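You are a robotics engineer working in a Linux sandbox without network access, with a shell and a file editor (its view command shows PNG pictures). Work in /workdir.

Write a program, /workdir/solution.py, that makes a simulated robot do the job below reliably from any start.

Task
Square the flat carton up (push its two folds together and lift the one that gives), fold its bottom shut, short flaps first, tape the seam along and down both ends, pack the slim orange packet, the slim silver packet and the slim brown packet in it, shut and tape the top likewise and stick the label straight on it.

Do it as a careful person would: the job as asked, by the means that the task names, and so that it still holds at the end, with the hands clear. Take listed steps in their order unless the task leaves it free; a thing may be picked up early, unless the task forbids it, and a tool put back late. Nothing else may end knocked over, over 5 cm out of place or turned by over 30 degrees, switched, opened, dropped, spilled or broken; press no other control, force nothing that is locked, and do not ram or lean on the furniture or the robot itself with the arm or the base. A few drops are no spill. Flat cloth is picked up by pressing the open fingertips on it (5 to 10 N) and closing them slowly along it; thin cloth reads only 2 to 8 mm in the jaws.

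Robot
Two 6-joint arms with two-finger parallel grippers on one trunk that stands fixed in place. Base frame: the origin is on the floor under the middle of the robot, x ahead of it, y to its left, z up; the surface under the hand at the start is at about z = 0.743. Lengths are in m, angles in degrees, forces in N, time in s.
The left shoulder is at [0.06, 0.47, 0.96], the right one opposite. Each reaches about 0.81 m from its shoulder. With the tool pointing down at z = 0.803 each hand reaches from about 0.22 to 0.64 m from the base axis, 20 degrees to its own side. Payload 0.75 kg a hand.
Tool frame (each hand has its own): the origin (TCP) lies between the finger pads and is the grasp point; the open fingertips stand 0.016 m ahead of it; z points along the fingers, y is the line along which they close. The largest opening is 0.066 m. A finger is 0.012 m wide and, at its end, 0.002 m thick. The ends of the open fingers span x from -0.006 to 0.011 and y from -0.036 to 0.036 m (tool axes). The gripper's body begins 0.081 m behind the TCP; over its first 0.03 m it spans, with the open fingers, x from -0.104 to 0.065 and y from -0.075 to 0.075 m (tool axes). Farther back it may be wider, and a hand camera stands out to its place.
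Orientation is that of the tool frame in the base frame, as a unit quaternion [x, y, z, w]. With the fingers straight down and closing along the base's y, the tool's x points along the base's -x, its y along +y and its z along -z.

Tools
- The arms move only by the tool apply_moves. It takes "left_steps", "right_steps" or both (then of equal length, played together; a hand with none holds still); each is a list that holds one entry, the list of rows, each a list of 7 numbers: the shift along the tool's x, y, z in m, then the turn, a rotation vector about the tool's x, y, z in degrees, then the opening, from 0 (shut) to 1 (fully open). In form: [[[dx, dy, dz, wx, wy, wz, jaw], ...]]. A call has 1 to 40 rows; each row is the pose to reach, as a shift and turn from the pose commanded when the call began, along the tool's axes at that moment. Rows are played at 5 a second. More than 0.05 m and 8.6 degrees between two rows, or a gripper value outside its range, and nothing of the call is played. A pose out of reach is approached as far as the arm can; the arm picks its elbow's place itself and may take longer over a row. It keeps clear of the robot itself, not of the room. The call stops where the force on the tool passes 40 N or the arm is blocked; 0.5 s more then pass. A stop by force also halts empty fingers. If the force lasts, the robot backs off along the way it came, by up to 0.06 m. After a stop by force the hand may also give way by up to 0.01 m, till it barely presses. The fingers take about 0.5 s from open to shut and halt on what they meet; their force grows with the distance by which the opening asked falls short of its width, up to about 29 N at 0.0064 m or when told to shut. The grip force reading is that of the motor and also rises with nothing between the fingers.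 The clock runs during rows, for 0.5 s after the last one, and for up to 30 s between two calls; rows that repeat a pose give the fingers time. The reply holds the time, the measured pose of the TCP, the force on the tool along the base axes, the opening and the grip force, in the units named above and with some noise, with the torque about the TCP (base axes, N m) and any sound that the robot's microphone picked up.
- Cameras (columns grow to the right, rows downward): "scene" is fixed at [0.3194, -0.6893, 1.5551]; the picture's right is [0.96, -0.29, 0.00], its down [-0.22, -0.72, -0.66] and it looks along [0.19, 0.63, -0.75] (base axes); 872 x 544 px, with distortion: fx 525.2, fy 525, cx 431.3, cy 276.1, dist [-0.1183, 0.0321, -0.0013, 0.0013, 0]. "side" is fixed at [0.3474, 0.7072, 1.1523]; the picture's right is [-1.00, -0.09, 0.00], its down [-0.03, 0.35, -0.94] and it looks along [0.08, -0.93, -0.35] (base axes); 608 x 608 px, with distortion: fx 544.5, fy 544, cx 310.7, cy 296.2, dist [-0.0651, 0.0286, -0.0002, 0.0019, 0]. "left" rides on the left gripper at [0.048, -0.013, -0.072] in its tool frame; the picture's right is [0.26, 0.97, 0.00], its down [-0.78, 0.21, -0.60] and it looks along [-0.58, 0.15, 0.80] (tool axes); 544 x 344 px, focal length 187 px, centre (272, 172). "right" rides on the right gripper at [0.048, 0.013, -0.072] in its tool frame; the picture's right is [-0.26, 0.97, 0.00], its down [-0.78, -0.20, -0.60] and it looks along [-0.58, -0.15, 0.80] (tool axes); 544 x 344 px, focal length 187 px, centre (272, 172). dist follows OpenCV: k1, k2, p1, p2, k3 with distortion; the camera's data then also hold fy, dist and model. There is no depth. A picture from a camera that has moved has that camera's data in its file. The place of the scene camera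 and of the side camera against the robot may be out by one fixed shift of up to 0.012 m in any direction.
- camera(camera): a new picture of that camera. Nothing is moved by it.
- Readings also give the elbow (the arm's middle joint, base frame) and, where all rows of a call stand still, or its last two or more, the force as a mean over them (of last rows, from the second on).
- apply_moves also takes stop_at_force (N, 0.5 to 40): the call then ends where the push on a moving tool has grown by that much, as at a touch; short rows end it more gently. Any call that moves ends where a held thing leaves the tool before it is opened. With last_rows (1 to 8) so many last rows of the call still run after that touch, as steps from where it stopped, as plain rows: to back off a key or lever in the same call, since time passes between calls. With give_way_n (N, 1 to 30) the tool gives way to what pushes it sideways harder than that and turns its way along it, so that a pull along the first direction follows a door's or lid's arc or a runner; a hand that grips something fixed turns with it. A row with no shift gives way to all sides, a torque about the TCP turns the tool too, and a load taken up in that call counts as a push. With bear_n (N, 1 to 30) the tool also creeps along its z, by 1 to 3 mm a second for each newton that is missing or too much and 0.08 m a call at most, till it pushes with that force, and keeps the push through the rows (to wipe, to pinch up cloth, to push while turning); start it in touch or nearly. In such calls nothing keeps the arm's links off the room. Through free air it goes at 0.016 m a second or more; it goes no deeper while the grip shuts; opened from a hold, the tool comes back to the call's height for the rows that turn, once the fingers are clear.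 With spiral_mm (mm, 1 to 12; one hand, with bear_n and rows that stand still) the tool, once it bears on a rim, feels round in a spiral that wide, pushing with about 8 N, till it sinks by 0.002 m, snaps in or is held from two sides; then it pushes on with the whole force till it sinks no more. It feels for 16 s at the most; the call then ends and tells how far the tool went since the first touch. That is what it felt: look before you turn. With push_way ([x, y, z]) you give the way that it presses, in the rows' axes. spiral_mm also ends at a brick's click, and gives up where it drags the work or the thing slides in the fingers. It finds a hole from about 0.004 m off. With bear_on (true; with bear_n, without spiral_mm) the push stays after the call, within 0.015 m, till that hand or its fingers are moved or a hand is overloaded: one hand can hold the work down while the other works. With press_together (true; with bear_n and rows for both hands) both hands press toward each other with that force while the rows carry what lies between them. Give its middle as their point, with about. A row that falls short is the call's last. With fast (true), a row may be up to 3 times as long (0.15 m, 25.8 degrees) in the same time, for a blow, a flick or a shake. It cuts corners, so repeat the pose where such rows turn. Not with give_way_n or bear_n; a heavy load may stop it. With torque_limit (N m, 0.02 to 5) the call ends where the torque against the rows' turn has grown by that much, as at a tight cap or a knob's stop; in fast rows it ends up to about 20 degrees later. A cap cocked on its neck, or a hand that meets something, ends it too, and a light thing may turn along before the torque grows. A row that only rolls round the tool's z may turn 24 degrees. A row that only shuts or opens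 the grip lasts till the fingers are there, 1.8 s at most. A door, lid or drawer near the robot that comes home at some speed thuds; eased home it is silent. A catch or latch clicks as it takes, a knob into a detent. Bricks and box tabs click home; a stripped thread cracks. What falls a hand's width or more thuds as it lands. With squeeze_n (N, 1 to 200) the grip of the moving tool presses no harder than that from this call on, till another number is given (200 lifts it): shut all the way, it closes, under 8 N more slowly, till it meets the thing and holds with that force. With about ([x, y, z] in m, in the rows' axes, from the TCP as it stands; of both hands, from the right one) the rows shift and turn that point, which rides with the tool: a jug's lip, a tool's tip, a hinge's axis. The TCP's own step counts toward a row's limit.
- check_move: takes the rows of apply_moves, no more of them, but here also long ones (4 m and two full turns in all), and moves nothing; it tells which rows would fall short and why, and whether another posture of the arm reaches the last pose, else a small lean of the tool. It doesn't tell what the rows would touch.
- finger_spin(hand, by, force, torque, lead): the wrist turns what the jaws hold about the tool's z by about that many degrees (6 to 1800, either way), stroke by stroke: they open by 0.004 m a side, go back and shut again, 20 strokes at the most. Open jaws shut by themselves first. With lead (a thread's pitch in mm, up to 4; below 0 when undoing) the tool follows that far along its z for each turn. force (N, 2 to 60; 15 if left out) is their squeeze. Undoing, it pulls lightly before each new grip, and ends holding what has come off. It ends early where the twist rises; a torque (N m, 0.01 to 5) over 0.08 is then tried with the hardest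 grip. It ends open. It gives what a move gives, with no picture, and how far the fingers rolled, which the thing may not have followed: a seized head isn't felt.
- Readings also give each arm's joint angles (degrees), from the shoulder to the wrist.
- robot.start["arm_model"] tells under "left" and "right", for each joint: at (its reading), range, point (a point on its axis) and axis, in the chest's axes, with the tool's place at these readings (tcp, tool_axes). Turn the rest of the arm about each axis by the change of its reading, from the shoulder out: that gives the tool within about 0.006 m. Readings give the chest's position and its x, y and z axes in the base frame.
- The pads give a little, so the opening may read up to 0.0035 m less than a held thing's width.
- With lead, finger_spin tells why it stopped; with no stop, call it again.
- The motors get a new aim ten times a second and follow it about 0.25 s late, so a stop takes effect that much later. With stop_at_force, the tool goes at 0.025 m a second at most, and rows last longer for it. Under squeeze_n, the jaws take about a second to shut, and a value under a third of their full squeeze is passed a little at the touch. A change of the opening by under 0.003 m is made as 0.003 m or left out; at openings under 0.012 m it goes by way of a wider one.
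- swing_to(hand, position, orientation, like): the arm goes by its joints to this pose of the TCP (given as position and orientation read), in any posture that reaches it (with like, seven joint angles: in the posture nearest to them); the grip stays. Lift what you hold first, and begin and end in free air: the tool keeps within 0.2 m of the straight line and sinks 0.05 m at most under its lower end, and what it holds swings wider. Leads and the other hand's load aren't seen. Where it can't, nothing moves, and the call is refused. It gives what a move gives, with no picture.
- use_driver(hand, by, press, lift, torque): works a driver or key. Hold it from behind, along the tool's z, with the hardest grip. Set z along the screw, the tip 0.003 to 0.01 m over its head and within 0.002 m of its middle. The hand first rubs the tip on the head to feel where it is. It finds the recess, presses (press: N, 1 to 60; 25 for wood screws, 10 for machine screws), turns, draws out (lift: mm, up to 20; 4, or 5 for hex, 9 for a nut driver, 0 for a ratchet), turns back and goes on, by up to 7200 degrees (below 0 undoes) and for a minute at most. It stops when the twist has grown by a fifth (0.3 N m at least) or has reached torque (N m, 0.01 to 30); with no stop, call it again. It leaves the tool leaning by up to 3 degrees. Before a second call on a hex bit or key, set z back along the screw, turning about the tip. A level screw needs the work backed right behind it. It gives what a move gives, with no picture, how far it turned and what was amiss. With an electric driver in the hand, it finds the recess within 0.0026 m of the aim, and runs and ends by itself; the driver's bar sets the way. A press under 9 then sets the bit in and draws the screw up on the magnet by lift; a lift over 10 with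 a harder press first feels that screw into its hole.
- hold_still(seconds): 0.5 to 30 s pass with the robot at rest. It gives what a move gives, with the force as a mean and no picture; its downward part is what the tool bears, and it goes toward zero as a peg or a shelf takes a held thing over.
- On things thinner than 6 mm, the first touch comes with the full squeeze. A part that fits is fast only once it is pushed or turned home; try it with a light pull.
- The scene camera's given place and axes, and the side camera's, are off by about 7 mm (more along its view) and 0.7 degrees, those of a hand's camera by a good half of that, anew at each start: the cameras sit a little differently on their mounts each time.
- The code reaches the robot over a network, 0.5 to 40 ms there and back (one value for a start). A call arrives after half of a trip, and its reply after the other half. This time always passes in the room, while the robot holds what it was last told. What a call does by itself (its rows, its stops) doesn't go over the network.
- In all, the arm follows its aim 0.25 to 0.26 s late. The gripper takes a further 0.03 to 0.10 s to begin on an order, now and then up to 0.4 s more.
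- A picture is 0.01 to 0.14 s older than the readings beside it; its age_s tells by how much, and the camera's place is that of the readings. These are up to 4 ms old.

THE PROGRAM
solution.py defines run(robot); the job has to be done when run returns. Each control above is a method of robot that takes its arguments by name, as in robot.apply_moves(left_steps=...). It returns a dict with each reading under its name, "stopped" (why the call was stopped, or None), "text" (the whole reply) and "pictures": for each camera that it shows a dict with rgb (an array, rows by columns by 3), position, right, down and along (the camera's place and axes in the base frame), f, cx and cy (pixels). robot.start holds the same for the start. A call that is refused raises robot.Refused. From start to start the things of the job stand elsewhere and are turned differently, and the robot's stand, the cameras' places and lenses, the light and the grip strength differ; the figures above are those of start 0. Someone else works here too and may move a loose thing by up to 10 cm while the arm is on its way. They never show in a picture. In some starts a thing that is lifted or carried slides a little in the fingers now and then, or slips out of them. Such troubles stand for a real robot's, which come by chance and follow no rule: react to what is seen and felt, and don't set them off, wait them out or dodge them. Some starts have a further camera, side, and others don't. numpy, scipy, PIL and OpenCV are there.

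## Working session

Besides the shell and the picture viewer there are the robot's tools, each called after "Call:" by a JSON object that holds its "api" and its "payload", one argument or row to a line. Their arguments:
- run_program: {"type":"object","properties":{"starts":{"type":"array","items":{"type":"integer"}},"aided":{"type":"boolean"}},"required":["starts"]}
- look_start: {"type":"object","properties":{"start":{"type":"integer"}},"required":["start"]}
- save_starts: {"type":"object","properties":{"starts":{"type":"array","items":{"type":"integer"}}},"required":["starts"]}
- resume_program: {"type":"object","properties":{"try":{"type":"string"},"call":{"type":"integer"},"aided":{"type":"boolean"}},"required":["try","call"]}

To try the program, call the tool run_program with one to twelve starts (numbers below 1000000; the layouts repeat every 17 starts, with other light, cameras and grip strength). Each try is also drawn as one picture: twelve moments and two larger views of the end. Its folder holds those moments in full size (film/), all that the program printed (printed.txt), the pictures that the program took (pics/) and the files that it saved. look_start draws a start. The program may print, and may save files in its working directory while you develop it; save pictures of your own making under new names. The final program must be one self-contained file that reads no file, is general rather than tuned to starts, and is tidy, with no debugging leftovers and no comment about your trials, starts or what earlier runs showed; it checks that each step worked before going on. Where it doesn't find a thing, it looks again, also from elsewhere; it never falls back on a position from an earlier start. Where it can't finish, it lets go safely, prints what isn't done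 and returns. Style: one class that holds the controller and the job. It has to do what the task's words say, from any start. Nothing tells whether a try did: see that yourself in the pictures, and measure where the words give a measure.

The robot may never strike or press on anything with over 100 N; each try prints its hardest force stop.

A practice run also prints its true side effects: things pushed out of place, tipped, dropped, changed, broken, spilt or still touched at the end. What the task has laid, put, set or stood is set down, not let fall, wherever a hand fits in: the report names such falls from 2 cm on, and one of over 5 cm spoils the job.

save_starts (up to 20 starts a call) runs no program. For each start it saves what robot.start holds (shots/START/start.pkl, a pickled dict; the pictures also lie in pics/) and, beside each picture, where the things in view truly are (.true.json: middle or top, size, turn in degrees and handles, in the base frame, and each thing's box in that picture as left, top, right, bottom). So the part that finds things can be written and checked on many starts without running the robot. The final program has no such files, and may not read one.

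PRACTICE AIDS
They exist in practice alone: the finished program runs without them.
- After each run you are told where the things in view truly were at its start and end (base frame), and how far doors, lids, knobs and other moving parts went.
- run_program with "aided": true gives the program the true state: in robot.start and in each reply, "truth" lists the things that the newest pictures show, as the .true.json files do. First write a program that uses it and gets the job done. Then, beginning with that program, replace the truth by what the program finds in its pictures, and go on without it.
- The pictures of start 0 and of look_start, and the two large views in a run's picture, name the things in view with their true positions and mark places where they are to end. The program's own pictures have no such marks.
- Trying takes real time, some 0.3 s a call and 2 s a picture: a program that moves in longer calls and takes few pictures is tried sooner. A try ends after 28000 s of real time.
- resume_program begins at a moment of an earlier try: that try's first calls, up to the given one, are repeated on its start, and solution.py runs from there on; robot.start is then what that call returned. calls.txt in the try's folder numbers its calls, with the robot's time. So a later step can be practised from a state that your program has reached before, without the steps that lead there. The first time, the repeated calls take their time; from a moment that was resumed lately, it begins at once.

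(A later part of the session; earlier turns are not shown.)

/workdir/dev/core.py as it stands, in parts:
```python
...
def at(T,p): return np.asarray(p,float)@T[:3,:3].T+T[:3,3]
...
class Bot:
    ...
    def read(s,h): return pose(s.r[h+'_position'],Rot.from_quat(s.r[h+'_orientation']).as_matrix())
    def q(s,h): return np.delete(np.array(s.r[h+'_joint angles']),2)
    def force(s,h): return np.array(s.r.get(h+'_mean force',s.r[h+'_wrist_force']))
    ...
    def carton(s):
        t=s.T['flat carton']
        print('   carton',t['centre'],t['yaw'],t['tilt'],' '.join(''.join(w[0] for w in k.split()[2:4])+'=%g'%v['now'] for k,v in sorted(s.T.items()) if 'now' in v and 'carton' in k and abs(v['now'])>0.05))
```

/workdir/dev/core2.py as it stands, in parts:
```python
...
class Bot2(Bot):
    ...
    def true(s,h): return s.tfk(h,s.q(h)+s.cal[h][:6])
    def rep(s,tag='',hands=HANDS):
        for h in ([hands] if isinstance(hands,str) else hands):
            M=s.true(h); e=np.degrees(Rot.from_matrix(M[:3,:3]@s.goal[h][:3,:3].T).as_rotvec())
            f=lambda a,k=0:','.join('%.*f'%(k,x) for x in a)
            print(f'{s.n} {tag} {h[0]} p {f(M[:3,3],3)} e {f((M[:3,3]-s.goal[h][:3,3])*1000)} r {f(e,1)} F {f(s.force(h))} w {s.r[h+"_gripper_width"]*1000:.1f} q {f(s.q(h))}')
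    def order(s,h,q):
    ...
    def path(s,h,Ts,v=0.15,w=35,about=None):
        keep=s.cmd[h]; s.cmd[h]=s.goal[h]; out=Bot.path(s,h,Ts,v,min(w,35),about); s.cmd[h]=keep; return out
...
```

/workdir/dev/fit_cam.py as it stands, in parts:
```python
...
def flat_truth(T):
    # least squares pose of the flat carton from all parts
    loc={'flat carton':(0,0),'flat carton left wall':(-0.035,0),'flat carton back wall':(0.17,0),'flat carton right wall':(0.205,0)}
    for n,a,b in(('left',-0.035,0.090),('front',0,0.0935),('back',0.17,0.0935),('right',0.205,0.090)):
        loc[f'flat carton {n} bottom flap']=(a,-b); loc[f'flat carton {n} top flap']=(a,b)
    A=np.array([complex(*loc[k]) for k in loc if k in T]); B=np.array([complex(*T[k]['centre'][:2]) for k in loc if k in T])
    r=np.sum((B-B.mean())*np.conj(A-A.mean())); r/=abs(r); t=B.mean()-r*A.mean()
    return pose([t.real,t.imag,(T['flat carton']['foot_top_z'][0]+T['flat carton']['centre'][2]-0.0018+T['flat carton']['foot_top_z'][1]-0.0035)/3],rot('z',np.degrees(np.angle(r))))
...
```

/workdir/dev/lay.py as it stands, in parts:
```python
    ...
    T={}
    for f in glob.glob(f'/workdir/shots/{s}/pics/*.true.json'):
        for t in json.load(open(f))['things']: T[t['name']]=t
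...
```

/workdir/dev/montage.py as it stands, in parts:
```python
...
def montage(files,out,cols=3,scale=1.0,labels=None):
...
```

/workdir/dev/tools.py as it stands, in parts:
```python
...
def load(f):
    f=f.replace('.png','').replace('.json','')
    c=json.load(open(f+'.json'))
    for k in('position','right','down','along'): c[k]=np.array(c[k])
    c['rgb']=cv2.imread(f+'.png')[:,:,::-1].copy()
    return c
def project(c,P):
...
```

View /workdir/v/m.png

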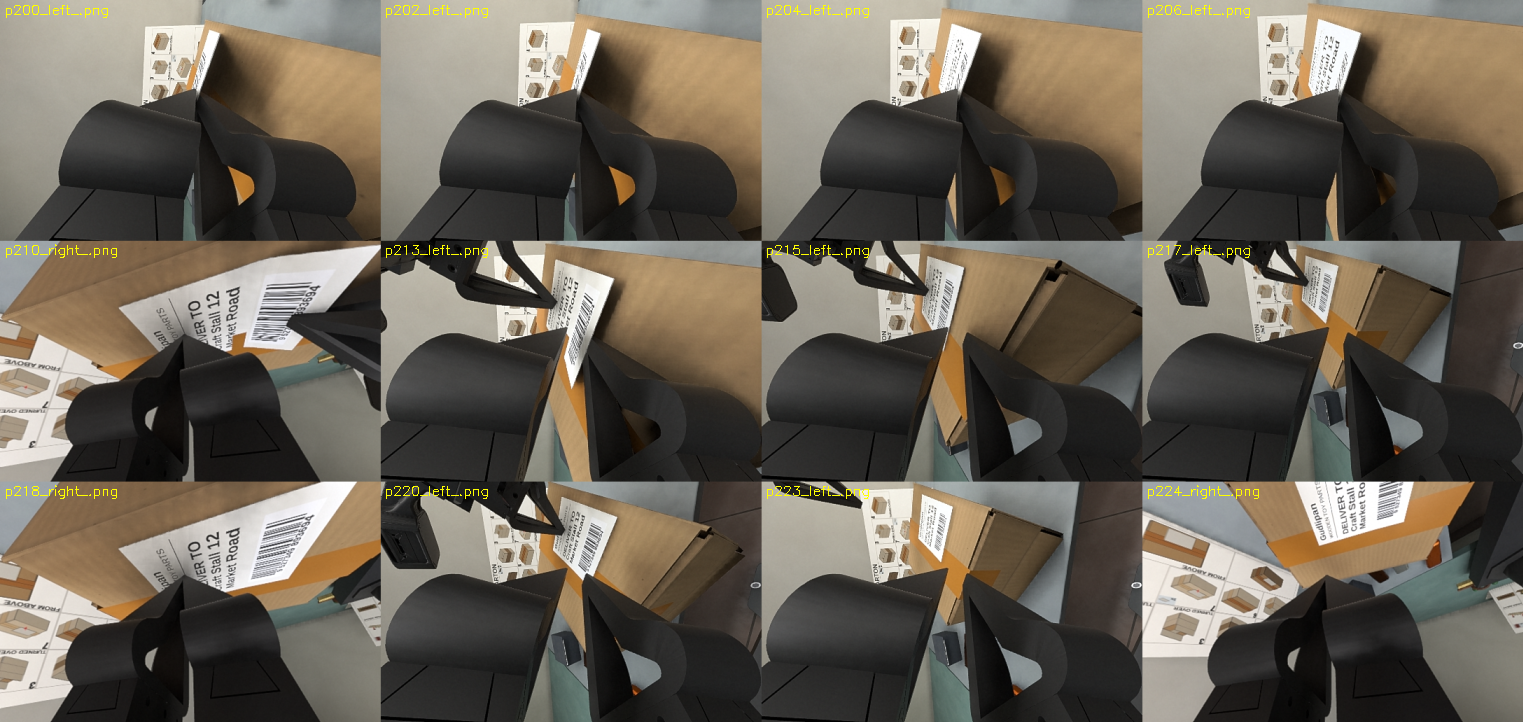

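```bash
cd /workdir/dev
cat > col.py <<'E'
from fit_cam import *
W=900; im=np.full((700,W,3),255,np.uint8); px=lambda a,b:(int(200+a*350),int(560-b*300))
for g in np.arange(-.4,2,.2):
    cv2.line(im,px(g,-.4),px(g,1.8),(220,220,220)); cv2.line(im,px(-.5,g),px(2,g),(220,220,220)); cv2.putText(im,'%.1f'%g,px(g,-.4),0,.4,(0,0,0)); cv2.putText(im,'%.1f'%g,px(-.55,g),0,.4,(0,0,0))
def samp(c,P):
    uv=project(c,P).astype(int); H,W=c['rgb'].shape[:2]; uv=uv[(uv>0).all(1)&(uv<[W,H]).all(1)]
    return cv2.GaussianBlur(c['rgb'].astype(np.float32),(0,0),1)[uv[:,1],uv[:,0]]
ch=lambda x:-np.diff(np.log(x+8),axis=-1)
for s in range(17):
    T={}
    for f in glob.glob(f'/workdir/shots/{s}/pics/*.true.json'):
        for t in json.load(open(f))['things']: T[t['name']]=t
    F=flat_truth(T); o=[]
    for n in('scene','left','right','side'):
        c=load(f'/workdir/shots/{s}/pics/000_{n}')
        a=samp(c,at(F,[(a,b,0.01) for a in np.arange(-0.1,0.28,0.02) for b in np.arange(-0.1,0.11,0.02)])); a=a[ch(a).sum(1)>.25]
        t=samp(c,at(F,[(a,b,0) for a in np.arange(-0.1,0.28,0.01) for b in (.17,.19)]))
        if len(a)<10 or len(t)<10: continue
        t=np.median(t,0); a=np.median(a,0); o.append(f'{n[:2]} t{t[1]:.0f} {ch(t).round(2)} c{a[0]:.0f} {(ch(a)-ch(t)).round(2)}')
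        f=cv2.GaussianBlur(c['rgb'].astype(np.float32),(0,0),1); g=np.abs(cv2.morphologyEx(f,cv2.MORPH_GRADIENT,np.ones((3,3)))).max(2); f=f[g<8][::40]
        for x,(p,q) in zip(f,ch(f)-ch(t)): cv2.circle(im,px(p,q),1,x[::-1].tolist(),-1)
    print(s,' '.join(o))
cv2.imwrite('../v/m.png',im)
E
python3 col.py
```

```text
0 sc t208 [-0.02  0.01] c248 [0.23 0.32] le t35 [-0.01  0.03] c245 [0.18 0.26] ri t132 [-0.07  0.02] c148 [0.22 0.29] si t180 [-0.03 -0.01] c208 [0.22 0.3 ]
1 sc t185 [0.02 0.04] c230 [0.23 0.33] le t33 [0.01 0.09] c230 [0.2  0.25] ri t174 [-0.01  0.04] c206 [0.23 0.3 ] si t178 [-0.01  0.01] c214 [0.22 0.31]
2 sc t149 [-0.02  0.03] c177 [0.23 0.34] le t32 [0.   0.09] c211 [0.21 0.26] ri t165 [-0.05  0.02] c187 [0.23 0.34] si t146 [-0.04  0.04] c166 [0.23 0.34]
3 sc t145 [-0.02 -0.01] c169 [0.24 0.34] ri t143 [-0.04  0.  ] c170 [0.23 0.34] si t138 [0.04 0.17] c156 [0.11 0.14]
4 sc t165 [0.01 0.02] c206 [0.23 0.32] le t30 [-0.    0.09] c227 [0.22 0.27] ri t213 [-0.    0.16] c248 [0.21 0.18] si t157 [0.15 0.28] c190 [0.06 0.06]
5 sc t167 [-0.02 -0.03] c201 [0.23 0.33] le t27 [-0.04  0.02] c184 [0.21 0.25] ri t137 [-0.04  0.01] c163 [0.23 0.3 ] si t151 [-0.04 -0.06] c175 [0.23 0.32]
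6 sc t153 [-0.05  0.02] c177 [0.23 0.34] le t35 [-0.02  0.07] c206 [0.22 0.26] ri t169 [-0.03  0.05] c200 [0.23 0.32] si t162 [-0.06  0.  ] c183 [0.23 0.32]
7 sc t131 [-0.06 -0.01] c147 [0.24 0.33] le t40 [0.08 0.08] c187 [0.12 0.24] ri t153 [-0.01  0.01] c177 [0.24 0.33] si t162 [-0.04 -0.01] c185 [0.23 0.33]
8 sc t147 [-0.02  0.02] c178 [0.23 0.33] le t38 [0.11 0.17] c209 [0.13 0.21] ri t150 [-0.02  0.02] c191 [0.23 0.32] si t124 [-0.09 -0.03] c144 [0.23 0.33]
9 sc t163 [-0.03  0.13] c193 [0.2  0.21] le t29 [-0.01  0.06] c212 [0.2  0.26] ri t169 [-0.01  0.02] c214 [0.23 0.33] si t171 [-0.03  0.01] c203 [0.23 0.32]
10 sc t147 [-0.03  0.01] c172 [0.24 0.34] le t25 [-0.05  0.05] c190 [0.23 0.26] ri t157 [-0.05 -0.03] c183 [0.24 0.33] si t113 [-0.03  0.01] c131 [0.24 0.34]
11 sc t124 [-0.02  0.01] c138 [0.24 0.34] le t153 [0.01 0.02] c181 [0.23 0.34] ri t154 [0.01 0.02] c179 [0.23 0.34] si t177 [-0.03  0.01] c190 [0.23 0.33]
12 sc t176 [-0.08 -0.03] c193 [0.23 0.33] le t148 [-0.12 -0.04] c159 [0.23 0.31] ri t172 [-0.05 -0.02] c197 [0.23 0.32] si t150 [-0.03  0.01] c174 [0.23 0.31]
13 sc t153 [-0.05  0.01] c180 [0.23 0.33] le t42 [-0.01  0.03] c209 [0.16 0.28] ri t158 [-0.05  0.01] c186 [0.23 0.33] si t145 [-0.03  0.04] c172 [0.22 0.32]
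14 sc t161 [-0.05 -0.02] c195 [0.23 0.31] le t177 [-0.07 -0.03] c199 [0.23 0.29] ri t142 [-0.03 -0.02] c215 [0.22 0.3 ] si t189 [-0.01  0.11] c214 [0.14 0.14]
15 sc t139 [-0.05  0.02] c162 [0.23 0.35] le t48 [0.05 0.12] c114 [0.19 0.21] ri t144 [0.   0.04] c182 [0.24 0.34] si t147 [0.02 0.07] c184 [0.23 0.34]
16 sc t202 [-0.08  0.03] c221 [0.23 0.32] le t71 [0.01 0.07] c249 [0.16 0.26] ri t168 [-0.04  0.04] c194 [0.23 0.33] si t178 [-0.03  0.06] c207 [0.23 0.31]
```

View /workdir/v/m.png

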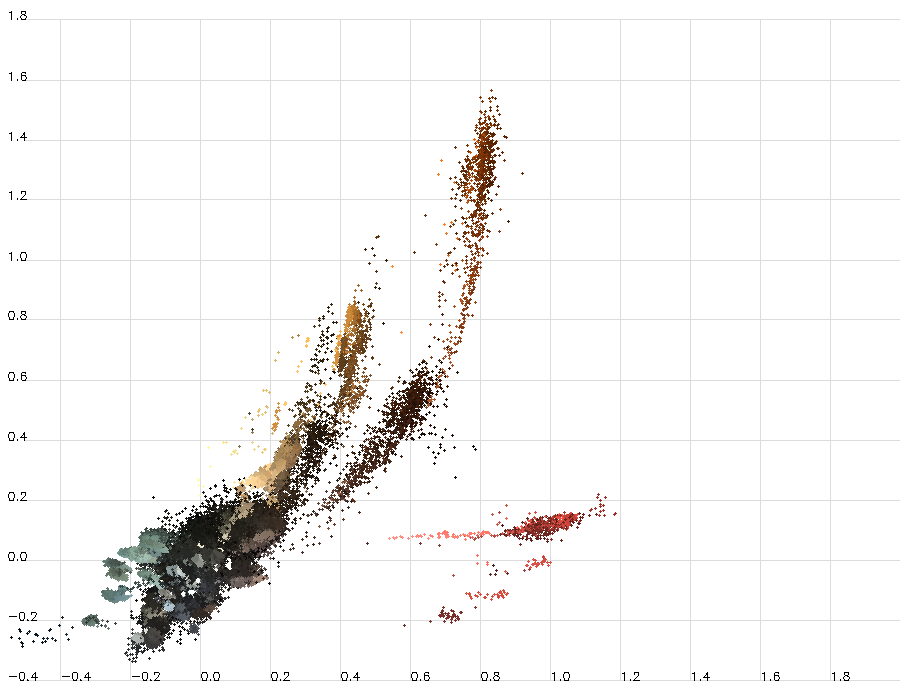

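```bash
cd /workdir/dev
cat > sol.py <<'E'
"""Set up a flat carton, tape its bottom, pack it, tape its top and label it.

Lengths are in m, angles in degrees, forces in N; poses are 4 x 4 matrices in the base frame.
"""
import itertools

import cv2
import numpy as np
from scipy.optimize import least_squares
from scipy.spatial.transform import Rotation

HANDS = ("left", "right")
SIDE = {"left": 1, "right": -1}
X, Y, Z = np.eye(3)

# The arms: link lengths, joint limits, and how their soft joints yield.
UPPER_ARM, FOREARM, HAND_LENGTH, ELBOW_CROOK = 0.3059, 0.300, 0.1998, 11.23
JOINT_MIN = np.array([-175, -104, 2, -175, 0, -175])
JOINT_MAX = np.array([175, 70, 178, 175, 126, 175])
JOINT_SENSE = {"left": np.array([-1, 1, 1, -1, 1, -1]), "right": np.ones(6)}
SHOULDER = {hand: np.array([0.06, 0.47 * SIDE[hand], 0.96]) for hand in HANDS}
FRICTION_LAG = np.array([0.2, 0.68, 0.47, 0.24, 0.18, 0.35])
YIELD_PER_NM = np.array([0.68, 0.28, 0.38, 0.72, 0.15, 4.5])
SAG_PER_LEVER = np.array([[0, 0, 0, 0], [3.3, 1.7, 1.0, 0.2], [0, 1.7, 0.7, 0],
                          [0, 0, 2.5, 1.3], [0, 0, 1.6, 0.6], [0, 0, 0, -0.8]])
FINGERTIP = np.array([0.003, 0, 0.016])
OPENING = 0.066

# The carton, from its middle: outer half length and width, flap hinge, flap end.
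HALF_LENGTH, HALF_WIDTH, HINGE, RIM = 0.123, 0.088, 0.051, 0.136
BOARD_TINT = np.array([0.23, 0.33])


# ---------------------------------------------------------------- geometry

def sin(angle):
    return np.sin(np.radians(angle))


def cos(angle):
    return np.cos(np.radians(angle))


def unit(vectors):
    vectors = np.asarray(vectors, float)
    return vectors / (np.linalg.norm(vectors, axis=-1, keepdims=True) + 1e-12)


def pose(position=(0, 0, 0), axes=np.eye(3)):
    result = np.eye(4)
    result[:3, :3], result[:3, 3] = axes[:3, :3], position
    return result


def shift(x=0.0, y=0.0, z=0.0):
    return pose((x, y, z))


def turn(axis, angle=1.0):
    return pose(axes=cv2.Rodrigues(np.radians(angle) * np.asarray(axis, float))[0])


def nudge(six):
    """A small displacement given as a shift in mm and a rotation vector in degrees."""
    return pose(six[:3] / 1000, turn(six[3:]))


def inverse(frame):
    return pose(-frame[:3, :3].T @ frame[:3, 3], frame[:3, :3].T)


def at(frame, points):
    return np.asarray(points, float) @ frame[:3, :3].T + frame[:3, 3]


def aim(z_way, x_way):
    """The orientation with its z along z_way and its x as near to x_way as can be."""
    z_way = unit(z_way)
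    y_way = unit(np.cross(z_way, x_way))
    return pose(axes=np.stack([np.cross(y_way, z_way), y_way, z_way], axis=1))


def heading(frame):
    return np.degrees(np.arctan2(frame[1, 0], frame[0, 0]))


def rotation_vector(frame):
    return Rotation.from_matrix(frame[:3, :3]).as_rotvec(degrees=True)


def gap(first, second):
    """Distance and angle between two poses."""
    step = inverse(first) @ second
    return np.linalg.norm(step[:3, 3]), np.linalg.norm(rotation_vector(step))


def blend(first, second, share):
    axes = first @ turn(rotation_vector(inverse(first) @ second), share)
    return pose(first[:3, 3] * (1 - share) + second[:3, 3] * share, axes)


def block(xs, ys, zs):
    return np.array(list(itertools.product(xs, ys, zs)), float)


def tip_at(frame, point, axes, finger=0):
    """The tool pose that puts the fingertips (or one open finger, +1 or -1) at a frame's point."""
    return frame @ pose(point, axes) @ pose(-FINGERTIP - finger * OPENING / 2 * Y)


# ---------------------------------------------------------------- kinematics

def arm_chain(hand, joints):
    """Tool pose, and a point and the axis of each joint."""
    q = joints * JOINT_SENSE[hand]
    waist = turn(Z, q[0])
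    elbow = SHOULDER[hand] + UPPER_ARM * (waist @ turn(Y, q[1] + ELBOW_CROOK))[:3, 2]
    forearm = waist @ turn(Y, q[1] + q[2]) @ turn(Z, q[3])
    wrist = elbow + FOREARM * forearm[:3, 2]
    tool = pose(wrist, forearm @ turn(Y, q[4]) @ turn(Z, q[5])) @ shift(z=HAND_LENGTH)
    points = np.array([SHOULDER[hand]] * 2 + [elbow] + [wrist] * 3)
    axes = np.array([Z, waist[:3, 1], waist[:3, 1], forearm[:3, 2], forearm[:3, 1], tool[:3, 2]])
    return tool, points, axes * JOINT_SENSE[hand][:, None]


def tool_pose(hand, joints):
    return arm_chain(hand, joints)[0]


def arm_joints(hand, tool):
    """Joint angles for a tool pose, limits aside; None beyond the arm's length."""
    wrist = tool[:3, 3] - HAND_LENGTH * tool[:3, 2] - SHOULDER[hand]
    span = np.linalg.norm(wrist)
    if not 0.05 < span < UPPER_ARM + FOREARM - 0.002:
        return None
    inner = np.degrees(np.arccos((UPPER_ARM**2 + FOREARM**2 - span**2) / (2 * UPPER_ARM * FOREARM)))
    rise = np.degrees(np.arccos((UPPER_ARM**2 + span**2 - FOREARM**2) / (2 * UPPER_ARM * span)))
    waist = np.degrees(np.arctan2(wrist[1], wrist[0]))
    shoulder = np.degrees(np.arccos(wrist[2] / span)) - rise - ELBOW_CROOK
    elbow = 180 - inner + ELBOW_CROOK
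    rest = inverse(turn(Z, waist) @ turn(Y, shoulder + elbow)) @ tool
    hand_angles = np.degrees([np.arctan2(rest[1, 2], rest[0, 2]), np.arccos(np.clip(rest[2, 2], -1, 1)),
                              np.arctan2(rest[2, 1], -rest[2, 0])])
    return np.array([waist, shoulder, elbow, *hand_angles]) * JOINT_SENSE[hand]


def arm_balls(hand, joints, opening):
    """Balls (x, y, z, radius) that enclose an arm."""
    tool, points, _ = arm_chain(hand, joints)
    rods = [(points[0] - 0.12 * Z, 0.09, points[0], 0.07), (points[0], 0.07, points[2], 0.08),
            (points[2], 0.06, points[3], 0.05), (points[3], 0.06, at(tool, -0.11 * Z), 0.05),
            (at(tool, (0, -0.06, -0.095)), 0.035, at(tool, (0, 0.06, -0.095)), 0.035),
            (at(tool, (-0.085, 0, -0.115)), 0.045, at(tool, (0.05, 0, -0.105)), 0.03)]
    rods += [(at(tool, FINGERTIP + side * opening / 2 * Y), 0.012,
              at(tool, (0, side * (opening / 2 + 0.025), -0.06)), 0.038) for side in (-1, 1)]
    return np.vstack([np.linspace([*a, r_a], [*b, r_b], 10) for a, r_a, b, r_b in rods])


# ---------------------------------------------------------------- pictures

def project(view, eye, points):
    """Pixel places of points; those behind the camera land far outside the picture."""
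    local = at(inverse(eye), points)
    depth = np.maximum(local[..., 2], 1e-3)
    x, y = local[..., 0] / depth, local[..., 1] / depth
    k1, k2, p1, p2, k3 = view["dist"]
    r2 = np.minimum(x * x + y * y, 2.0)
    gain = 1 + r2 * (k1 + r2 * (k2 + r2 * k3))
    bent = [x * gain + 2 * p1 * x * y + p2 * (r2 + 2 * x * x), y * gain + 2 * p2 * x * y + p1 * (r2 + 2 * y * y)]
    return np.stack(bent, axis=-1) * view["focus"] + view["centre"] + 1e5 * (local[..., 2:] < 1e-3)


def sample(image, pixels):
    """Bilinear values at a two-dimensional array of pixel places; 0 outside."""
    return cv2.remap(image, np.clip(pixels - 0.5, -9, 9999).astype(np.float32), None, cv2.INTER_LINEAR)


def outline(corners, eye, spacing=0.008):
    """Points along the silhouette of a convex body seen from eye, with their edges' and outward ways."""
    rays = corners - eye
    toward = np.clip(eye, corners.min(axis=0), corners.max(axis=0)) - eye + 1e-6
    flat = rays @ aim(toward, (0.3, 0.5, 0.8))[:3, :3]
    ring = corners[cv2.convexHull((flat[:, :2] / flat[:, 2:]).astype(np.float32), returnPoints=False)[:, 0]]
    points, along = [], []
    for start, end in zip(ring, np.roll(ring, 1, axis=0)):
        count = max(1, int(np.linalg.norm(end - start) / spacing))
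        points += [start + (end - start) * (k + 0.5) / count for k in range(count)]
        along += [unit(end - start)] * count
    points, along = np.array(points), np.array(along)
    out = unit(np.cross(along, points - eye))
    return points, along, out * np.sign(np.sum(out * (points - corners.mean(axis=0)), axis=1))[:, None]


def colour_map(view, colour):
    """+1 where a picture shows that colour, -1 where it shows another, 0 where the robot hides it."""
    if colour not in view:
        red, yellow = view["tint"][..., 0], view["tint"][..., 1]
        tests = {
            "board": lambda: (yellow > 0.22) & (red > 0.12) & (red < np.minimum(yellow + 0.03, 0.35 + yellow / 4)),
            "tape": lambda: (yellow > 0.56) & (red > 0.3) & (red < 0.58),
            "red": lambda: (red > 0.5) & (yellow < 0.3 * red),
            "foil": lambda: (red > 0.33 + yellow / 4) & (yellow > 0.35 * red),
        }
        view[colour] = np.where(tests[colour](), 1, np.where(view["robot"], 0, -1)).astype(np.float32)
    return view[colour]


def edge_matches(view, eye, shape, frame, reach):
    """Pair silhouette points of a shape with the colour edges found within reach of them.

    Gives the points in the shape's frame, the edges' pixels, and their outward normals.
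    """
    found = []
    for corners, colour in shape:
        points, along, out = outline(corners, at(inverse(frame), eye[:3, 3]))
        pixels, ahead, beside = (project(view, eye, at(frame, points + 0.001 * way)) for way in (0, along, out))
        normals = unit((ahead - pixels)[:, ::-1] * (1, -1))
        scale = np.sum((beside - pixels) * normals, axis=1) * 1000
        normals *= np.sign(scale)[:, None]
        limit = np.clip(reach * np.abs(scale), 2.5, 50)[:, None]
        steps = np.arange(-np.ceil(limit.max()) - 4, np.ceil(limit.max()) + 4.1, 0.5)
        probes = pixels[:, None] + steps[:, None] * normals[:, None]
        member, rgb = sample(colour_map(view, colour), probes), sample(view["rgb"], probes)
        contrast = np.linalg.norm(rgb[:, 6:-10] - rgb[:, 10:-6], axis=2)
        border = (member[:, 4:-12] > 0) & (member[:, 13:-3] < -0.5) & (member[:, 16:] < -0.5)
        steps = steps[8:-8]
        score = contrast * border * (np.abs(steps) < limit) * (1 - 0.4 * np.abs(steps) / limit)
        best = np.clip(score.argmax(axis=1), 1, len(steps) - 2)
        rows = np.arange(len(best))
        before, peak, after = (contrast[rows, best + k] for k in (-1, 0, 1))
        offset = steps[best] + 0.25 * np.clip((after - before) / np.maximum(2 * peak - before - after, 1e-3), -1, 1)
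        good = score[rows, best] > 8
        found.append((points[good], (pixels + offset[:, None] * normals)[good], normals[good]))
    return [np.vstack(column) for column in zip(*found)]


def misfit(view, eye, frame, matches):
    points, pixels, normals = matches
    return np.sum((project(view, eye, at(frame, points)) - pixels) * normals, axis=1)


# ---------------------------------------------------------------- shapes: lists of (convex body, colour)

FLAT_CARTON = [(block(along, (side * 0.06, side * edge), (height,)), "board") for side in (-1, 1)
               for along, edge, height in (((-0.1165, 0.04), 0.1355, 0.004), ((0.06, 0.2865), 0.1355, 0.013))]


class CartonPacker:
    """The controller for the two soft arms and the cameras, and the job that they do."""

    def __init__(self, robot):
        self.robot = robot
        self.reading = robot.start
        self.fixed_cameras = [name for name in robot.start["pictures"] if name not in HANDS]
        self.zero_error = {hand: np.zeros(6) for hand in HANDS}
        self.base_error = {hand: np.zeros(3) for hand in HANDS}
        self.mount_error = {name: np.zeros(6) for name in (*HANDS, *self.fixed_cameras)}
        self.cast = {name: np.array([-0.03, 0.01]) for name in self.mount_error}

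    # ------------------------------------------------------------ seeing

    def joints(self, hand):
        return np.delete(self.reading[hand + "_joint angles"], 2)

    def width(self, hand):
        return self.reading[hand + "_gripper_width"]

    def eye(self, view):
        """The true pose of the camera that took a picture."""
        name, stated = view["name"], view["stated"]
        if name in HANDS:
            true_tool = pose(self.base_error[name] / 1000) @ tool_pose(name, view["joints"] + self.zero_error[name])
            stated = true_tool @ view["on_tool"]
        return stated @ nudge(self.mount_error[name])

    def digest(self, name, picture):
        """Turn a picture into a view: lens, place, smoothed colours, tints, and where the robot is in it."""
        rgb = cv2.GaussianBlur(picture["rgb"].astype(np.float32), (0, 0), 0.7)
        axes = Rotation.from_matrix(np.stack([picture[key] for key in ("right", "down", "along")], axis=1))
        view = {"name": name, "rgb": rgb, "stated": pose(picture["position"], axes.as_matrix()),
                "focus": np.array([picture["f"], picture.get("fy", picture["f"])]),
                "centre": np.array([picture["cx"], picture["cy"]]),
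                "dist": np.array(picture.get("dist", np.zeros(5)), float),
                "tint": -np.diff(np.log(rgb + 8), axis=2) - self.cast[name]}
        if name in HANDS:
            view["joints"] = self.joints(name)
            view["on_tool"] = inverse(tool_pose(name, view["joints"])) @ view["stated"]
        rows, columns = rgb.shape[:2]
        grid = (np.mgrid[2:columns:4, 2:rows:4].T - view["centre"]) / view["focus"]
        straight = cv2.undistortPoints(grid.reshape(-1, 1, 2), np.eye(3), view["dist"]).reshape(grid.shape)
        rays = unit(np.dstack([straight, np.ones(grid.shape[:2])]))
        balls = np.vstack([arm_balls(hand, self.joints(hand) + self.zero_error[hand], self.width(hand))
                           + [*self.base_error[hand] / 1000, 0] for hand in HANDS])
        centres = at(inverse(self.eye(view)), balls[:, :3])
        covered = (rays @ centres.T > np.sqrt(np.abs(np.sum(centres**2, axis=1) - balls[:, 3]**2))).any(axis=2)
        grey = (np.abs(view["tint"]).max(axis=2) < 0.2) & (rgb[..., 1] < 115)
        view["robot"] = grey & (cv2.resize(covered.astype(np.uint8), (columns, rows)) > 0)
        return view

    def search(self, shape, frame, views, xs, ys, yaws, margin=0.012):
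        """Try a shape at level shifts and turns from a frame; give the best place and its score, up to 1."""
        shifts = block(xs, ys, (0,))
        best = (-1.0, frame)
        for yaw in yaws:
            turned = pose(frame[:3, 3], turn(Z, yaw) @ frame)
            scores = []
            for view, (corners, colour) in itertools.product(views, shape):
                eye = self.eye(view)
                points, _, out = outline(corners, at(inverse(turned), eye[:3, 3]), 1.5 * margin)
                inside, outside = (sample(colour_map(view, colour),
                                          project(view, eye, shifts[:, None] + at(turned, points + way * out)))
                                   for way in (-margin, margin))
                scores.append(inside - np.maximum(outside, 0))
            scores = np.hstack(scores).mean(axis=1)
            if scores.max() > best[0]:
                best = (scores.max(), pose(shifts[scores.argmax()]) @ turned)
        return best[1], best[0]

    def fit(self, shape, frame, views, spread, reaches=(0.02, 0.01, 0.005)):
        """Refine a shape's pose on its edges; spread is its doubt in mm and degrees along its own axes.

        Gives the pose and the number of edge points that agree with it.
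        """
        eyes, change, spread = [self.eye(view) for view in views], np.zeros(6), np.array(spread, float)
        for reach in reaches:
            matches = [edge_matches(view, eye, shape, frame @ nudge(change * spread), reach)
                       for view, eye in zip(views, eyes)]

            def residuals(trial):
                moved = frame @ nudge(trial * spread)
                return np.hstack([misfit(view, eye, moved, match) for view, eye, match in zip(views, eyes, matches)]
                                 + [trial / 2] * 16)

            change = least_squares(residuals, change, loss="cauchy", f_scale=200 * reach, max_nfev=15).x
        return frame @ nudge(change * spread), int(np.sum(np.abs(residuals(change)[:-96]) < 2))

    def adjust(self, flat, views):
        """Fit the errors of the arms and cameras, and the flat carton's pose, to pictures of that carton."""
        moved = np.zeros(6)
        unknowns = [(moved, (30, 30, 30, 0, 0, 10))]
        unknowns += [(self.zero_error[hand], (1.5, 1, 1, 4, 3, 4)) for hand in HANDS]
        unknowns += [(self.base_error[hand], (6, 6, 6)) for hand in HANDS]
        unknowns += [(error, (3, 3, 6, 0.4, 0.4, 0.4) if name in HANDS else (9, 9, 12, 0.7, 0.7, 0.7))
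                     for name, error in self.mount_error.items()]
        ends = np.cumsum([len(spread) for _, spread in unknowns])

        def residuals(trial):
            for (values, spread), part in zip(unknowns, np.split(trial, ends[:-1])):
                values[:] = part * spread
            return np.hstack([misfit(view, self.eye(view), flat @ nudge(moved), match)
                              for view, match in zip(views, matches)] + [trial / 4] * 36)

        solution = np.zeros(ends[-1])
        for reach in (0.06, 0.04, 0.02, 0.01, 0.004):
            matches = [edge_matches(view, self.eye(view), FLAT_CARTON, flat @ nudge(moved), reach) for view in views]
            solution = least_squares(residuals, solution, loss="cauchy", f_scale=150 * reach, max_nfev=12).x
            left_over = np.abs(residuals(solution)[:-36 * ends[-1]])
        return flat @ nudge(moved), np.mean(left_over < 1)
E
cat > off.py <<'E'
"""offline helpers for sol.py on old (core2) pictures"""
import sys,glob,json,pickle,time; sys.path.insert(0,'/workdir/dev')
import tools; from fit_cam import flat_truth; from montage import montage
from sol import *
np.set_printoptions(precision=3,suppress=True,linewidth=200)
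class R:
    def __init__(s,n): s.start=pickle.load(open(f'/workdir/shots/{n}/start.pkl','rb'))
def truth(n):
    T={}
    for f in glob.glob(f'/workdir/shots/{n}/pics/*.true.json'):
        for t in json.load(open(f))['things']: T[t['name']]=t
    return T
def oldview(p,f):
    c=tools.load(f); p.reading={**{h+'_joint angles':np.insert(c['q'][h],2,0) for h in HANDS},**{h+'_gripper_width':c['width'][h] for h in HANDS}}
    v=p.digest(f.split('/')[-1].split('_')[1],c); v['truth']=c['truth']; return v
def draw(p,v,things,reach=.005,mask=True):
    im=v['rgb'][:,:,::-1].astype(np.uint8).copy(); e=p.eye(v)
    if mask: im[v['robot']]=im[v['robot']]//2+np.uint8([60,0,40])
    for shape,F in things:
        for c,_ in shape:
            for u in project(v,e,at(F,outline(c,at(inverse(F),e[:3,3]),.004)[0])):
                if abs(u).max()<1e4: cv2.circle(im,tuple(u.astype(int)),0,(255,0,0),-1)
        for u in edge_matches(v,e,shape,F,reach)[1]: cv2.circle(im,tuple(u.astype(int)),1,(0,255,0),-1)
    return im
E
cat > t4.py <<'E'
from off import *
ims=[]
for n in(7,10,15):
    p=CartonPacker(R(n)); Ft=flat_truth(truth(n)); t0=time.time()
    V=[p.digest(k,c) for k,c in p.reading['pictures'].items()]
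    sc=[v for v in V if v['name']=='scene']
    F,s=p.search([(block((-.1175,.2875),(-RIM,RIM),(.01,)),'board')],pose([.43,0,.74],turn(Z,-85)),sc,np.arange(-.2,.2,.012),np.arange(-.35,.35,.012),range(-45,46,5))
    print(n,s,gap(F,Ft),time.time()-t0)
    V+=[oldview(p,f) for f in sorted(glob.glob(f'/workdir/runs/006_start{n}/p*.png'))]; print(time.time()-t0)
    F,s=p.adjust(F,V); print(s,(inverse(Ft)@F)[:3,3]*1000,gap(F,Ft)[1],time.time()-t0)
    for h in HANDS: print(p.zero_error[h].round(1),p.mount_error[h].round(1),p.base_error[h].round(1),'\n',pickle.load(open('cal.pkl','rb'))[n,h].round(1))
    print(p.mount_error['scene'].round(1),p.mount_error['side'].round(1))
    ims+=[cv2.resize(draw(p,v,[(FLAT_CARTON,F)]),(544,344)) for v in V[0::19]]
montage(ims,'/workdir/v/m.png',3,1.0)
E
OMP_NUM_THREADS=1 python3 t4.py
```

```text
7 0.8741554 (np.float64(0.030085110836373326), np.float64(1.1925570124997276)) 0.4239797592163086
1.3578295707702637
0.8947976878612717 [2.401 0.653 0.362] 0.010719667796698886 15.060774326324463
[-1.   0.   0.5  3.7  1.2  2.8] [-8.8 -1.1 -0.6 -0.4 -0.3 -0.2] [10.7  0.2  1.7] 
 [-0.7 -0.   0.6  3.7  1.1  2.2 -8.9 -1.6 -0.4 -0.4  0.  -0.6 13.5  5.9  4.3]
[ 0.4  0.6  0.1 -1.2 -1.4  3. ] [ 1.4  2.4 -4.3  0.2  0.2  0.2] [-1.  -2.4  3.1] 
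 [ 0.2  0.1  0.3 -1.2 -1.4  3.1  1.2  1.9 -5.5  0.2  0.3  0.1 -2.9 -0.   1.1]
[-5.4  1.1  4.1  0.1 -0.8  0.5] [ 4.1 12.7 -5.2  0.5 -0.2  0.1]
10 0.9598818 (np.float64(0.018460471210705497), np.float64(2.0354773004874684)) 0.41982388496398926
1.2442002296447754
0.8926414672332812 [2.209 0.395 1.292] 0.1918363473462574 13.617989778518677
[-0.8 -0.2  0.   1.9  1.3 -2. ] [-1.3  1.4  6.8 -0.1 -0.   0. ] [ 2.9 -2.1 -1.6] 
 [-0.5  0.   0.   1.9  1.3 -2.  -1.5  2.3  6.7  0.   0.  -0.   5.3  2.4  0.7]
[ 1.7  0.5 -0.5 -4.7 -2.6 -2.9] [ 0.7  2.3 -1.1 -0.2  0.8  0.4] [-7.9 -0.2  0.3] 
 [  1.3   0.1  -0.4  -4.7  -2.6  -4.    2.3   1.6  -3.2  -0.3   0.1   1.2 -12.2   4.6  -1.7]
[-1.2  0.8  4.4  0.8  0.1 -0.5] [ 3.3 -6.6 10.1 -0.1  0.1  0.2]
15 0.972973 (np.float64(0.012353164709197973), np.float64(0.6702377868793437)) 0.37813782691955566
1.1568918228149414
0.8969216417910447 [-5.267 -0.94   1.234] 0.25858940881564324 12.99003529548645
[ 1.2  0.5 -0.1 -4.8  0.8  0.5] [-0.1  2.  -9.1 -0.2  0.1  0.1] [ 1.3 -0.5 -0.4] 
 [  1.5   0.5  -0.2  -4.9   0.8   0.5  -1.    2.5 -10.1  -0.1   0.1   0.1   4.3  -3.2  -0.2]
[ 0.8  0.7 -0.1 -1.5 -1.3 -3.2] [ 0.  -0.   3.7  0.3 -0.3 -0.2] [-0.3  3.5  3.5] 
 [ 0.4  0.4 -0.1 -1.5 -1.3 -3.3 -0.4 -0.3  3.   0.3 -0.3 -0.1 -3.3  0.4  2.6]
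[-1.1  1.6  3.4 -0.3  0.2  0.2] [ 4.7  0.9 13.5  0.1 -0.5  0.1]
```

View /workdir/v/m.png

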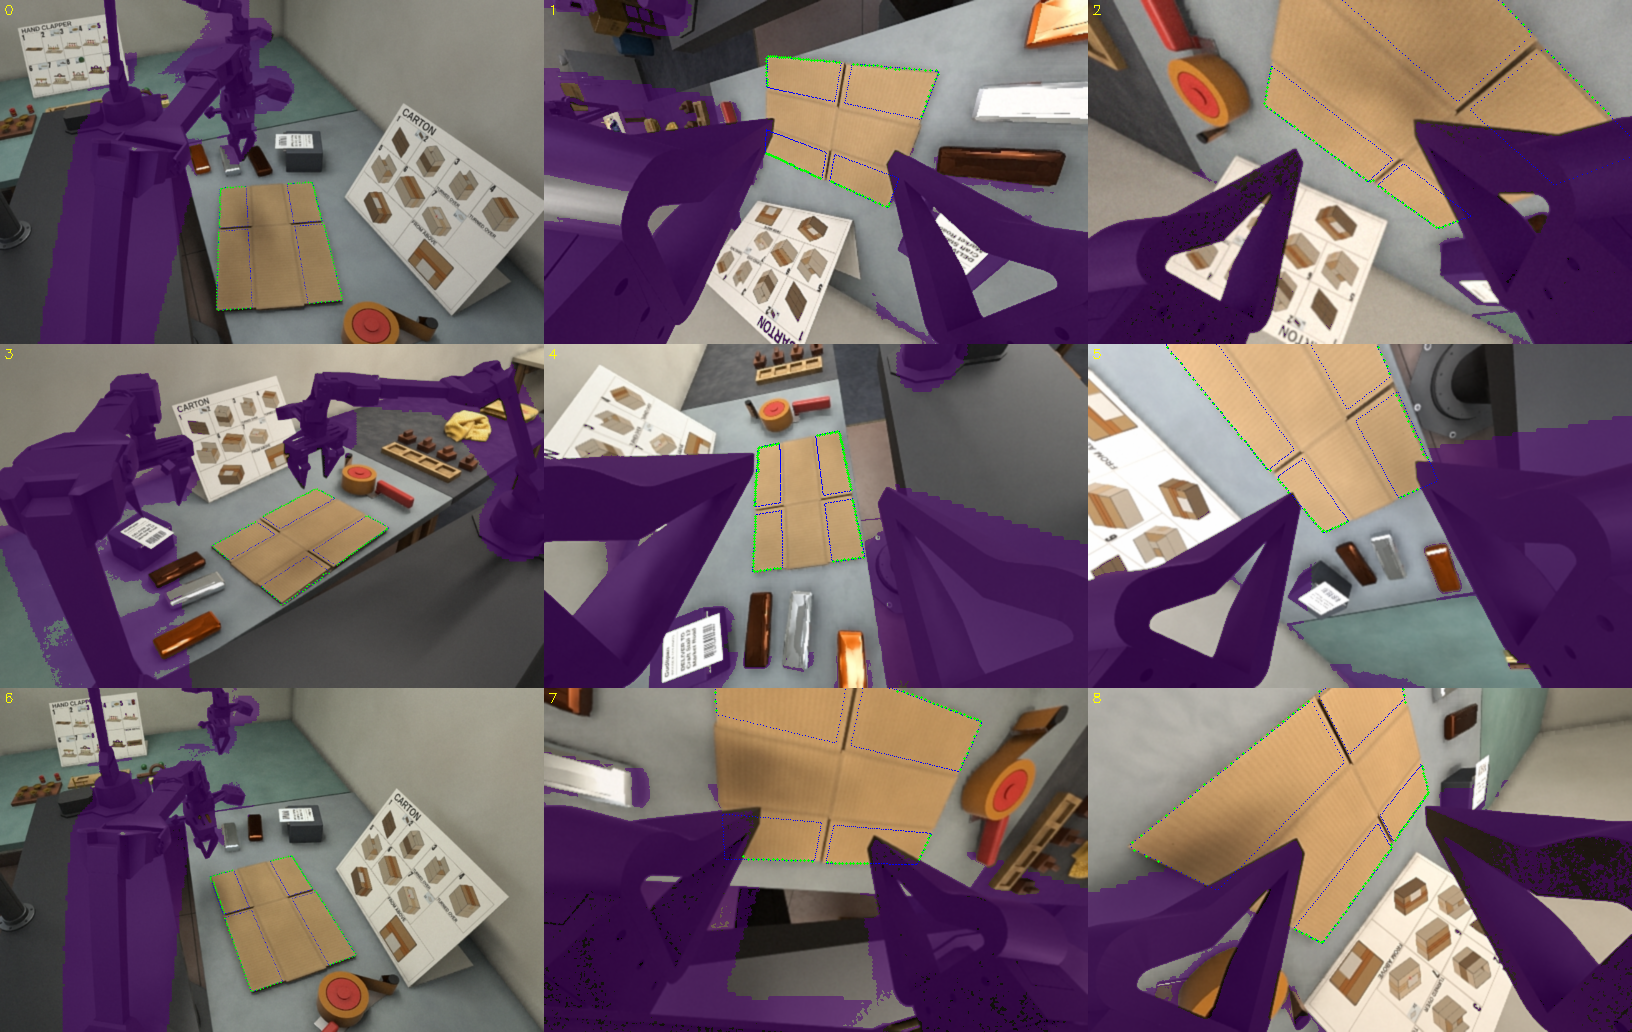

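```bash
cd /workdir/dev; cat > t5.py <<'E'
from off import *
import sol
def model(g):
    return [(np.array([(u,side*v,z) for u,z in ends for v in(0.06,edge)]),'board') for side in(-1,1) for ends,edge in((((g[0],g[1]),(.04,g[2])),g[3]),(((.06,.0125),(g[4],g[5])),g[6]))]
g0=np.array([-.1165,.0065,.012,.133,.2865,.0125,.1355])
sol.FLAT_CARTON=model(g0)
for n in(7,10,15):
    p=CartonPacker(R(n)); Ft=flat_truth(truth(n))
    V=[oldview(p,f) for f in sorted(glob.glob(f'/workdir/runs/006_start{n}/p*.png'))]
    F,s=p.adjust(Ft,V); M=[edge_matches(v,p.eye(v),sol.FLAT_CARTON,F,.004) for v in V]
    x0=np.hstack([np.r_[p.zero_error[h],p.base_error[h],p.mount_error[h]] for h in HANDS]); pri=np.tile([1.5,1,1,4,3,4,6,6,6,3,3,6,.4,.4,.4],2)
    def res(x,per=0):
        for i,h in enumerate(HANDS): p.zero_error[h],p.base_error[h],p.mount_error[h]=np.split(x[15*i:15*i+15],[6,9])
        g=x[30:]/1000; out=[]
        for v,(P,uv,N) in zip(V,M):
            Q=P.copy(); l=P[:,0]<.05; Q[:,0]+=np.where(l,g[0],g[4]); Q[:,1]+=np.sign(P[:,1])*np.where(l,g[3],g[6]); Q[:,2]+=np.interp(P[:,0],[-.1165,.04,.06,.2865],[g[1],g[2],0,g[5]])
            out.append(misfit(v,p.eye(v),F,(Q,uv,N)))
        if per: return out
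        return np.hstack(out+[x[:30]/pri,(x[30]+x[34])*10])
    x=least_squares(res,np.r_[x0,np.zeros(7)],loss='cauchy',f_scale=.6,max_nfev=15).x
    print(n,round(s,3),(g0*1000+x[30:]).round(1),np.mean(np.abs(res(x))<1).round(3),np.median(np.abs(res(x))).round(2))
    print(x[:15].round(1),'\n',x[15:30].round(1))
E
OMP_NUM_THREADS=1 python3 t5.py
```

```text
7 0.891 [-116.8    6.7   11.4  133.2  286.8   12.7  136. ] 0.904 0.21
[-1.6  0.1  0.5  3.7  1.2  2.5  1.3  1.6  1.  -9.4 -1.  -0.8 -0.4 -0.1 -0.3] 
 [ 0.8  0.3  0.2 -1.2 -1.5  3.1 -2.3 -0.7 -0.6  1.4  2.5 -4.9  0.2  0.3  0.1]
10 0.941 [-117.     6.6   11.6  133.2  287.    12.2  136.5] 0.952 0.16
[-1.2  0.1 -0.1  1.9  1.4 -2.1  1.8 -1.   1.1 -1.7  2.1  6.4 -0.   0.   0. ] 
 [ 1.9  0.1 -0.3 -4.7 -2.6 -4.2 -3.9  1.8 -1.4  2.2  1.4 -1.5 -0.3  0.   1.4]
15 0.898 [-117.1    5.9   10.5  133.6  287.1   12.4  136.4] 0.919 0.19
[ 1.   0.5 -0.2 -4.9  0.8  0.5 -1.3 -1.5 -1.7 -1.   2.2 -9.2 -0.1  0.1  0.2] 
 [ 0.8  0.4 -0.1 -1.5 -1.3 -3.4 -1.5  2.   0.8 -0.1 -0.   3.1  0.3 -0.3 -0.1]
```

```bash
cd /workdir/dev; python3 - <<'E'
s=open('sol.py').read()
a=s.index('FLAT_CARTON = '); b=s.index('class CartonPacker')
s=s[:a]+'''# The flat carton's frame lies under the middle of its lowest long wall, x toward the fold that gives.
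FLAT_SHEET = [(block((-0.118, 0.288), (-RIM, RIM), (0.01,)), "board")]
FLAT_FLAPS = [(np.array([(x, side * y, z) for x, z in ends for y in (0.06, rim)]), "board") for side in (-1, 1)
              for ends, rim in ((((-0.117, 0.0065), (0.04, 0.0114)), 0.1333),
                                (((0.06, 0.0125), (0.287, 0.0125)), 0.1363))]


'''+s[b:]
s=s.replace('FLAT_CARTON','FLAT_FLAPS')
s=s.replace('''        self.base_error = {hand: np.zeros(3) for hand in HANDS}\n''','')
s=s.replace('''            true_tool = pose(self.base_error[name] / 1000) @ tool_pose(name, view["joints"] + self.zero_error[name])
            stated = true_tool @ view["on_tool"]''','''            stated = tool_pose(name, view["joints"] + self.zero_error[name]) @ view["on_tool"]''')
s=s.replace('''
                           + [*self.base_error[hand] / 1000, 0] for hand in HANDS])''','''
                           for hand in HANDS])''')
s=s.replace('''        unknowns += [(self.base_error[hand], (6, 6, 6)) for hand in HANDS]\n''','')
s=s.replace('(3, 3, 6, 0.4, 0.4, 0.4)','(4, 4, 6, 0.4, 0.4, 0.4)')
open('sol.py','w').write(s)
E
cat > t5.py <<'E'
from off import *
ims=[]; rng=np.random.default_rng(0)
def test(p,F):
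    out=[]
    for h in HANDS:
        s=SIDE[h]
        for P,z in(((.42,.12*s,.76),(0,-s*.6,-1)),((.42,.1*s-.09,.93),(0.2,-s*.6,-1)),((.43,.09*s-.09,.86),(0,-s,-.2)),((.35,-.05,.85),(.5,-s*.3,-1))):
            q=arm_joints(h,pose(P,aim(z,(-1,0,0)))); out.append(at(inverse(F),tool_pose(h,q+p.zero_error[h])[:3,3]))
    return np.array(out)*1000
for n in(7,10,15):
    p=CartonPacker(R(n)); Ft=flat_truth(truth(n))
    V=[oldview(p,f) for f in sorted(glob.glob(f'/workdir/runs/006_start{n}/p*.png'))]
    F,s=p.adjust(Ft,V); ref=test(p,F); print(n,s,(inverse(Ft)@F)[:3,3]*1000,[p.zero_error[h].round(1) for h in HANDS])
    for v in(V[3],V[26]):
        h=v['name']; im=cv2.resize(v['rgb'][110:200,180:370,::-1].astype(np.uint8),None,fx=4,fy=4,interpolation=cv2.INTER_CUBIC)
        for u in project(v,v['on_tool']@nudge(p.mount_error[h]),block((-.002,.008),(-.033,.033),(.016,))): cv2.circle(im,tuple(((u-[180,110])*4).astype(int)),2,(0,0,255),-1)
        ims.append(im)
    for k in(6,10):
        E=[]
        for it in range(3):
            F,s=p.adjust(Ft,[V[i+o] for o in(0,22) for i in rng.choice(22,k,replace=False)]); E.append(test(p,F)-ref)
        print(k,np.sqrt(np.mean(np.square(E),(0,1))),np.abs(E).max((0,1)))
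montage(ims,'/workdir/v/m.png',2,0.8)
E
OMP_NUM_THREADS=1 python3 t5.py
```

```text
7 0.9018011349617567 [-1.683 -3.627 -2.145] [array([-1.9,  0.1,  0.5,  3.6,  1.2,  2.6]), array([ 0.8,  0.4,  0.2, -1.2, -1.5,  3. ])]
6 [0.708 0.544 0.828] [1.457 0.948 1.987]
10 [0.348 0.486 0.211] [0.723 1.093 0.576]
10 0.951131439576312 [-2.246  3.574  1.978] [array([-1.4, -0.1, -0. ,  1.9,  1.4, -1.9]), array([ 2.4,  0.1, -0.3, -4.7, -2.6, -2.9])]
6 [0.909 0.516 0.907] [1.547 1.211 2.057]
10 [0.333 0.429 0.439] [0.903 0.79  0.75 ]
15 0.9112351001775298 [-4.281 -2.068 -0.096] [array([ 1.2,  0.5, -0.1, -4.8,  0.7,  0.6]), array([ 1.1,  0.1,  0.1, -1.4, -1.3, -3.2])]
6 [0.814 0.841 1.084] [1.36  1.437 1.914]
10 [0.344 0.662 0.625] [0.98  1.071 1.381]
```

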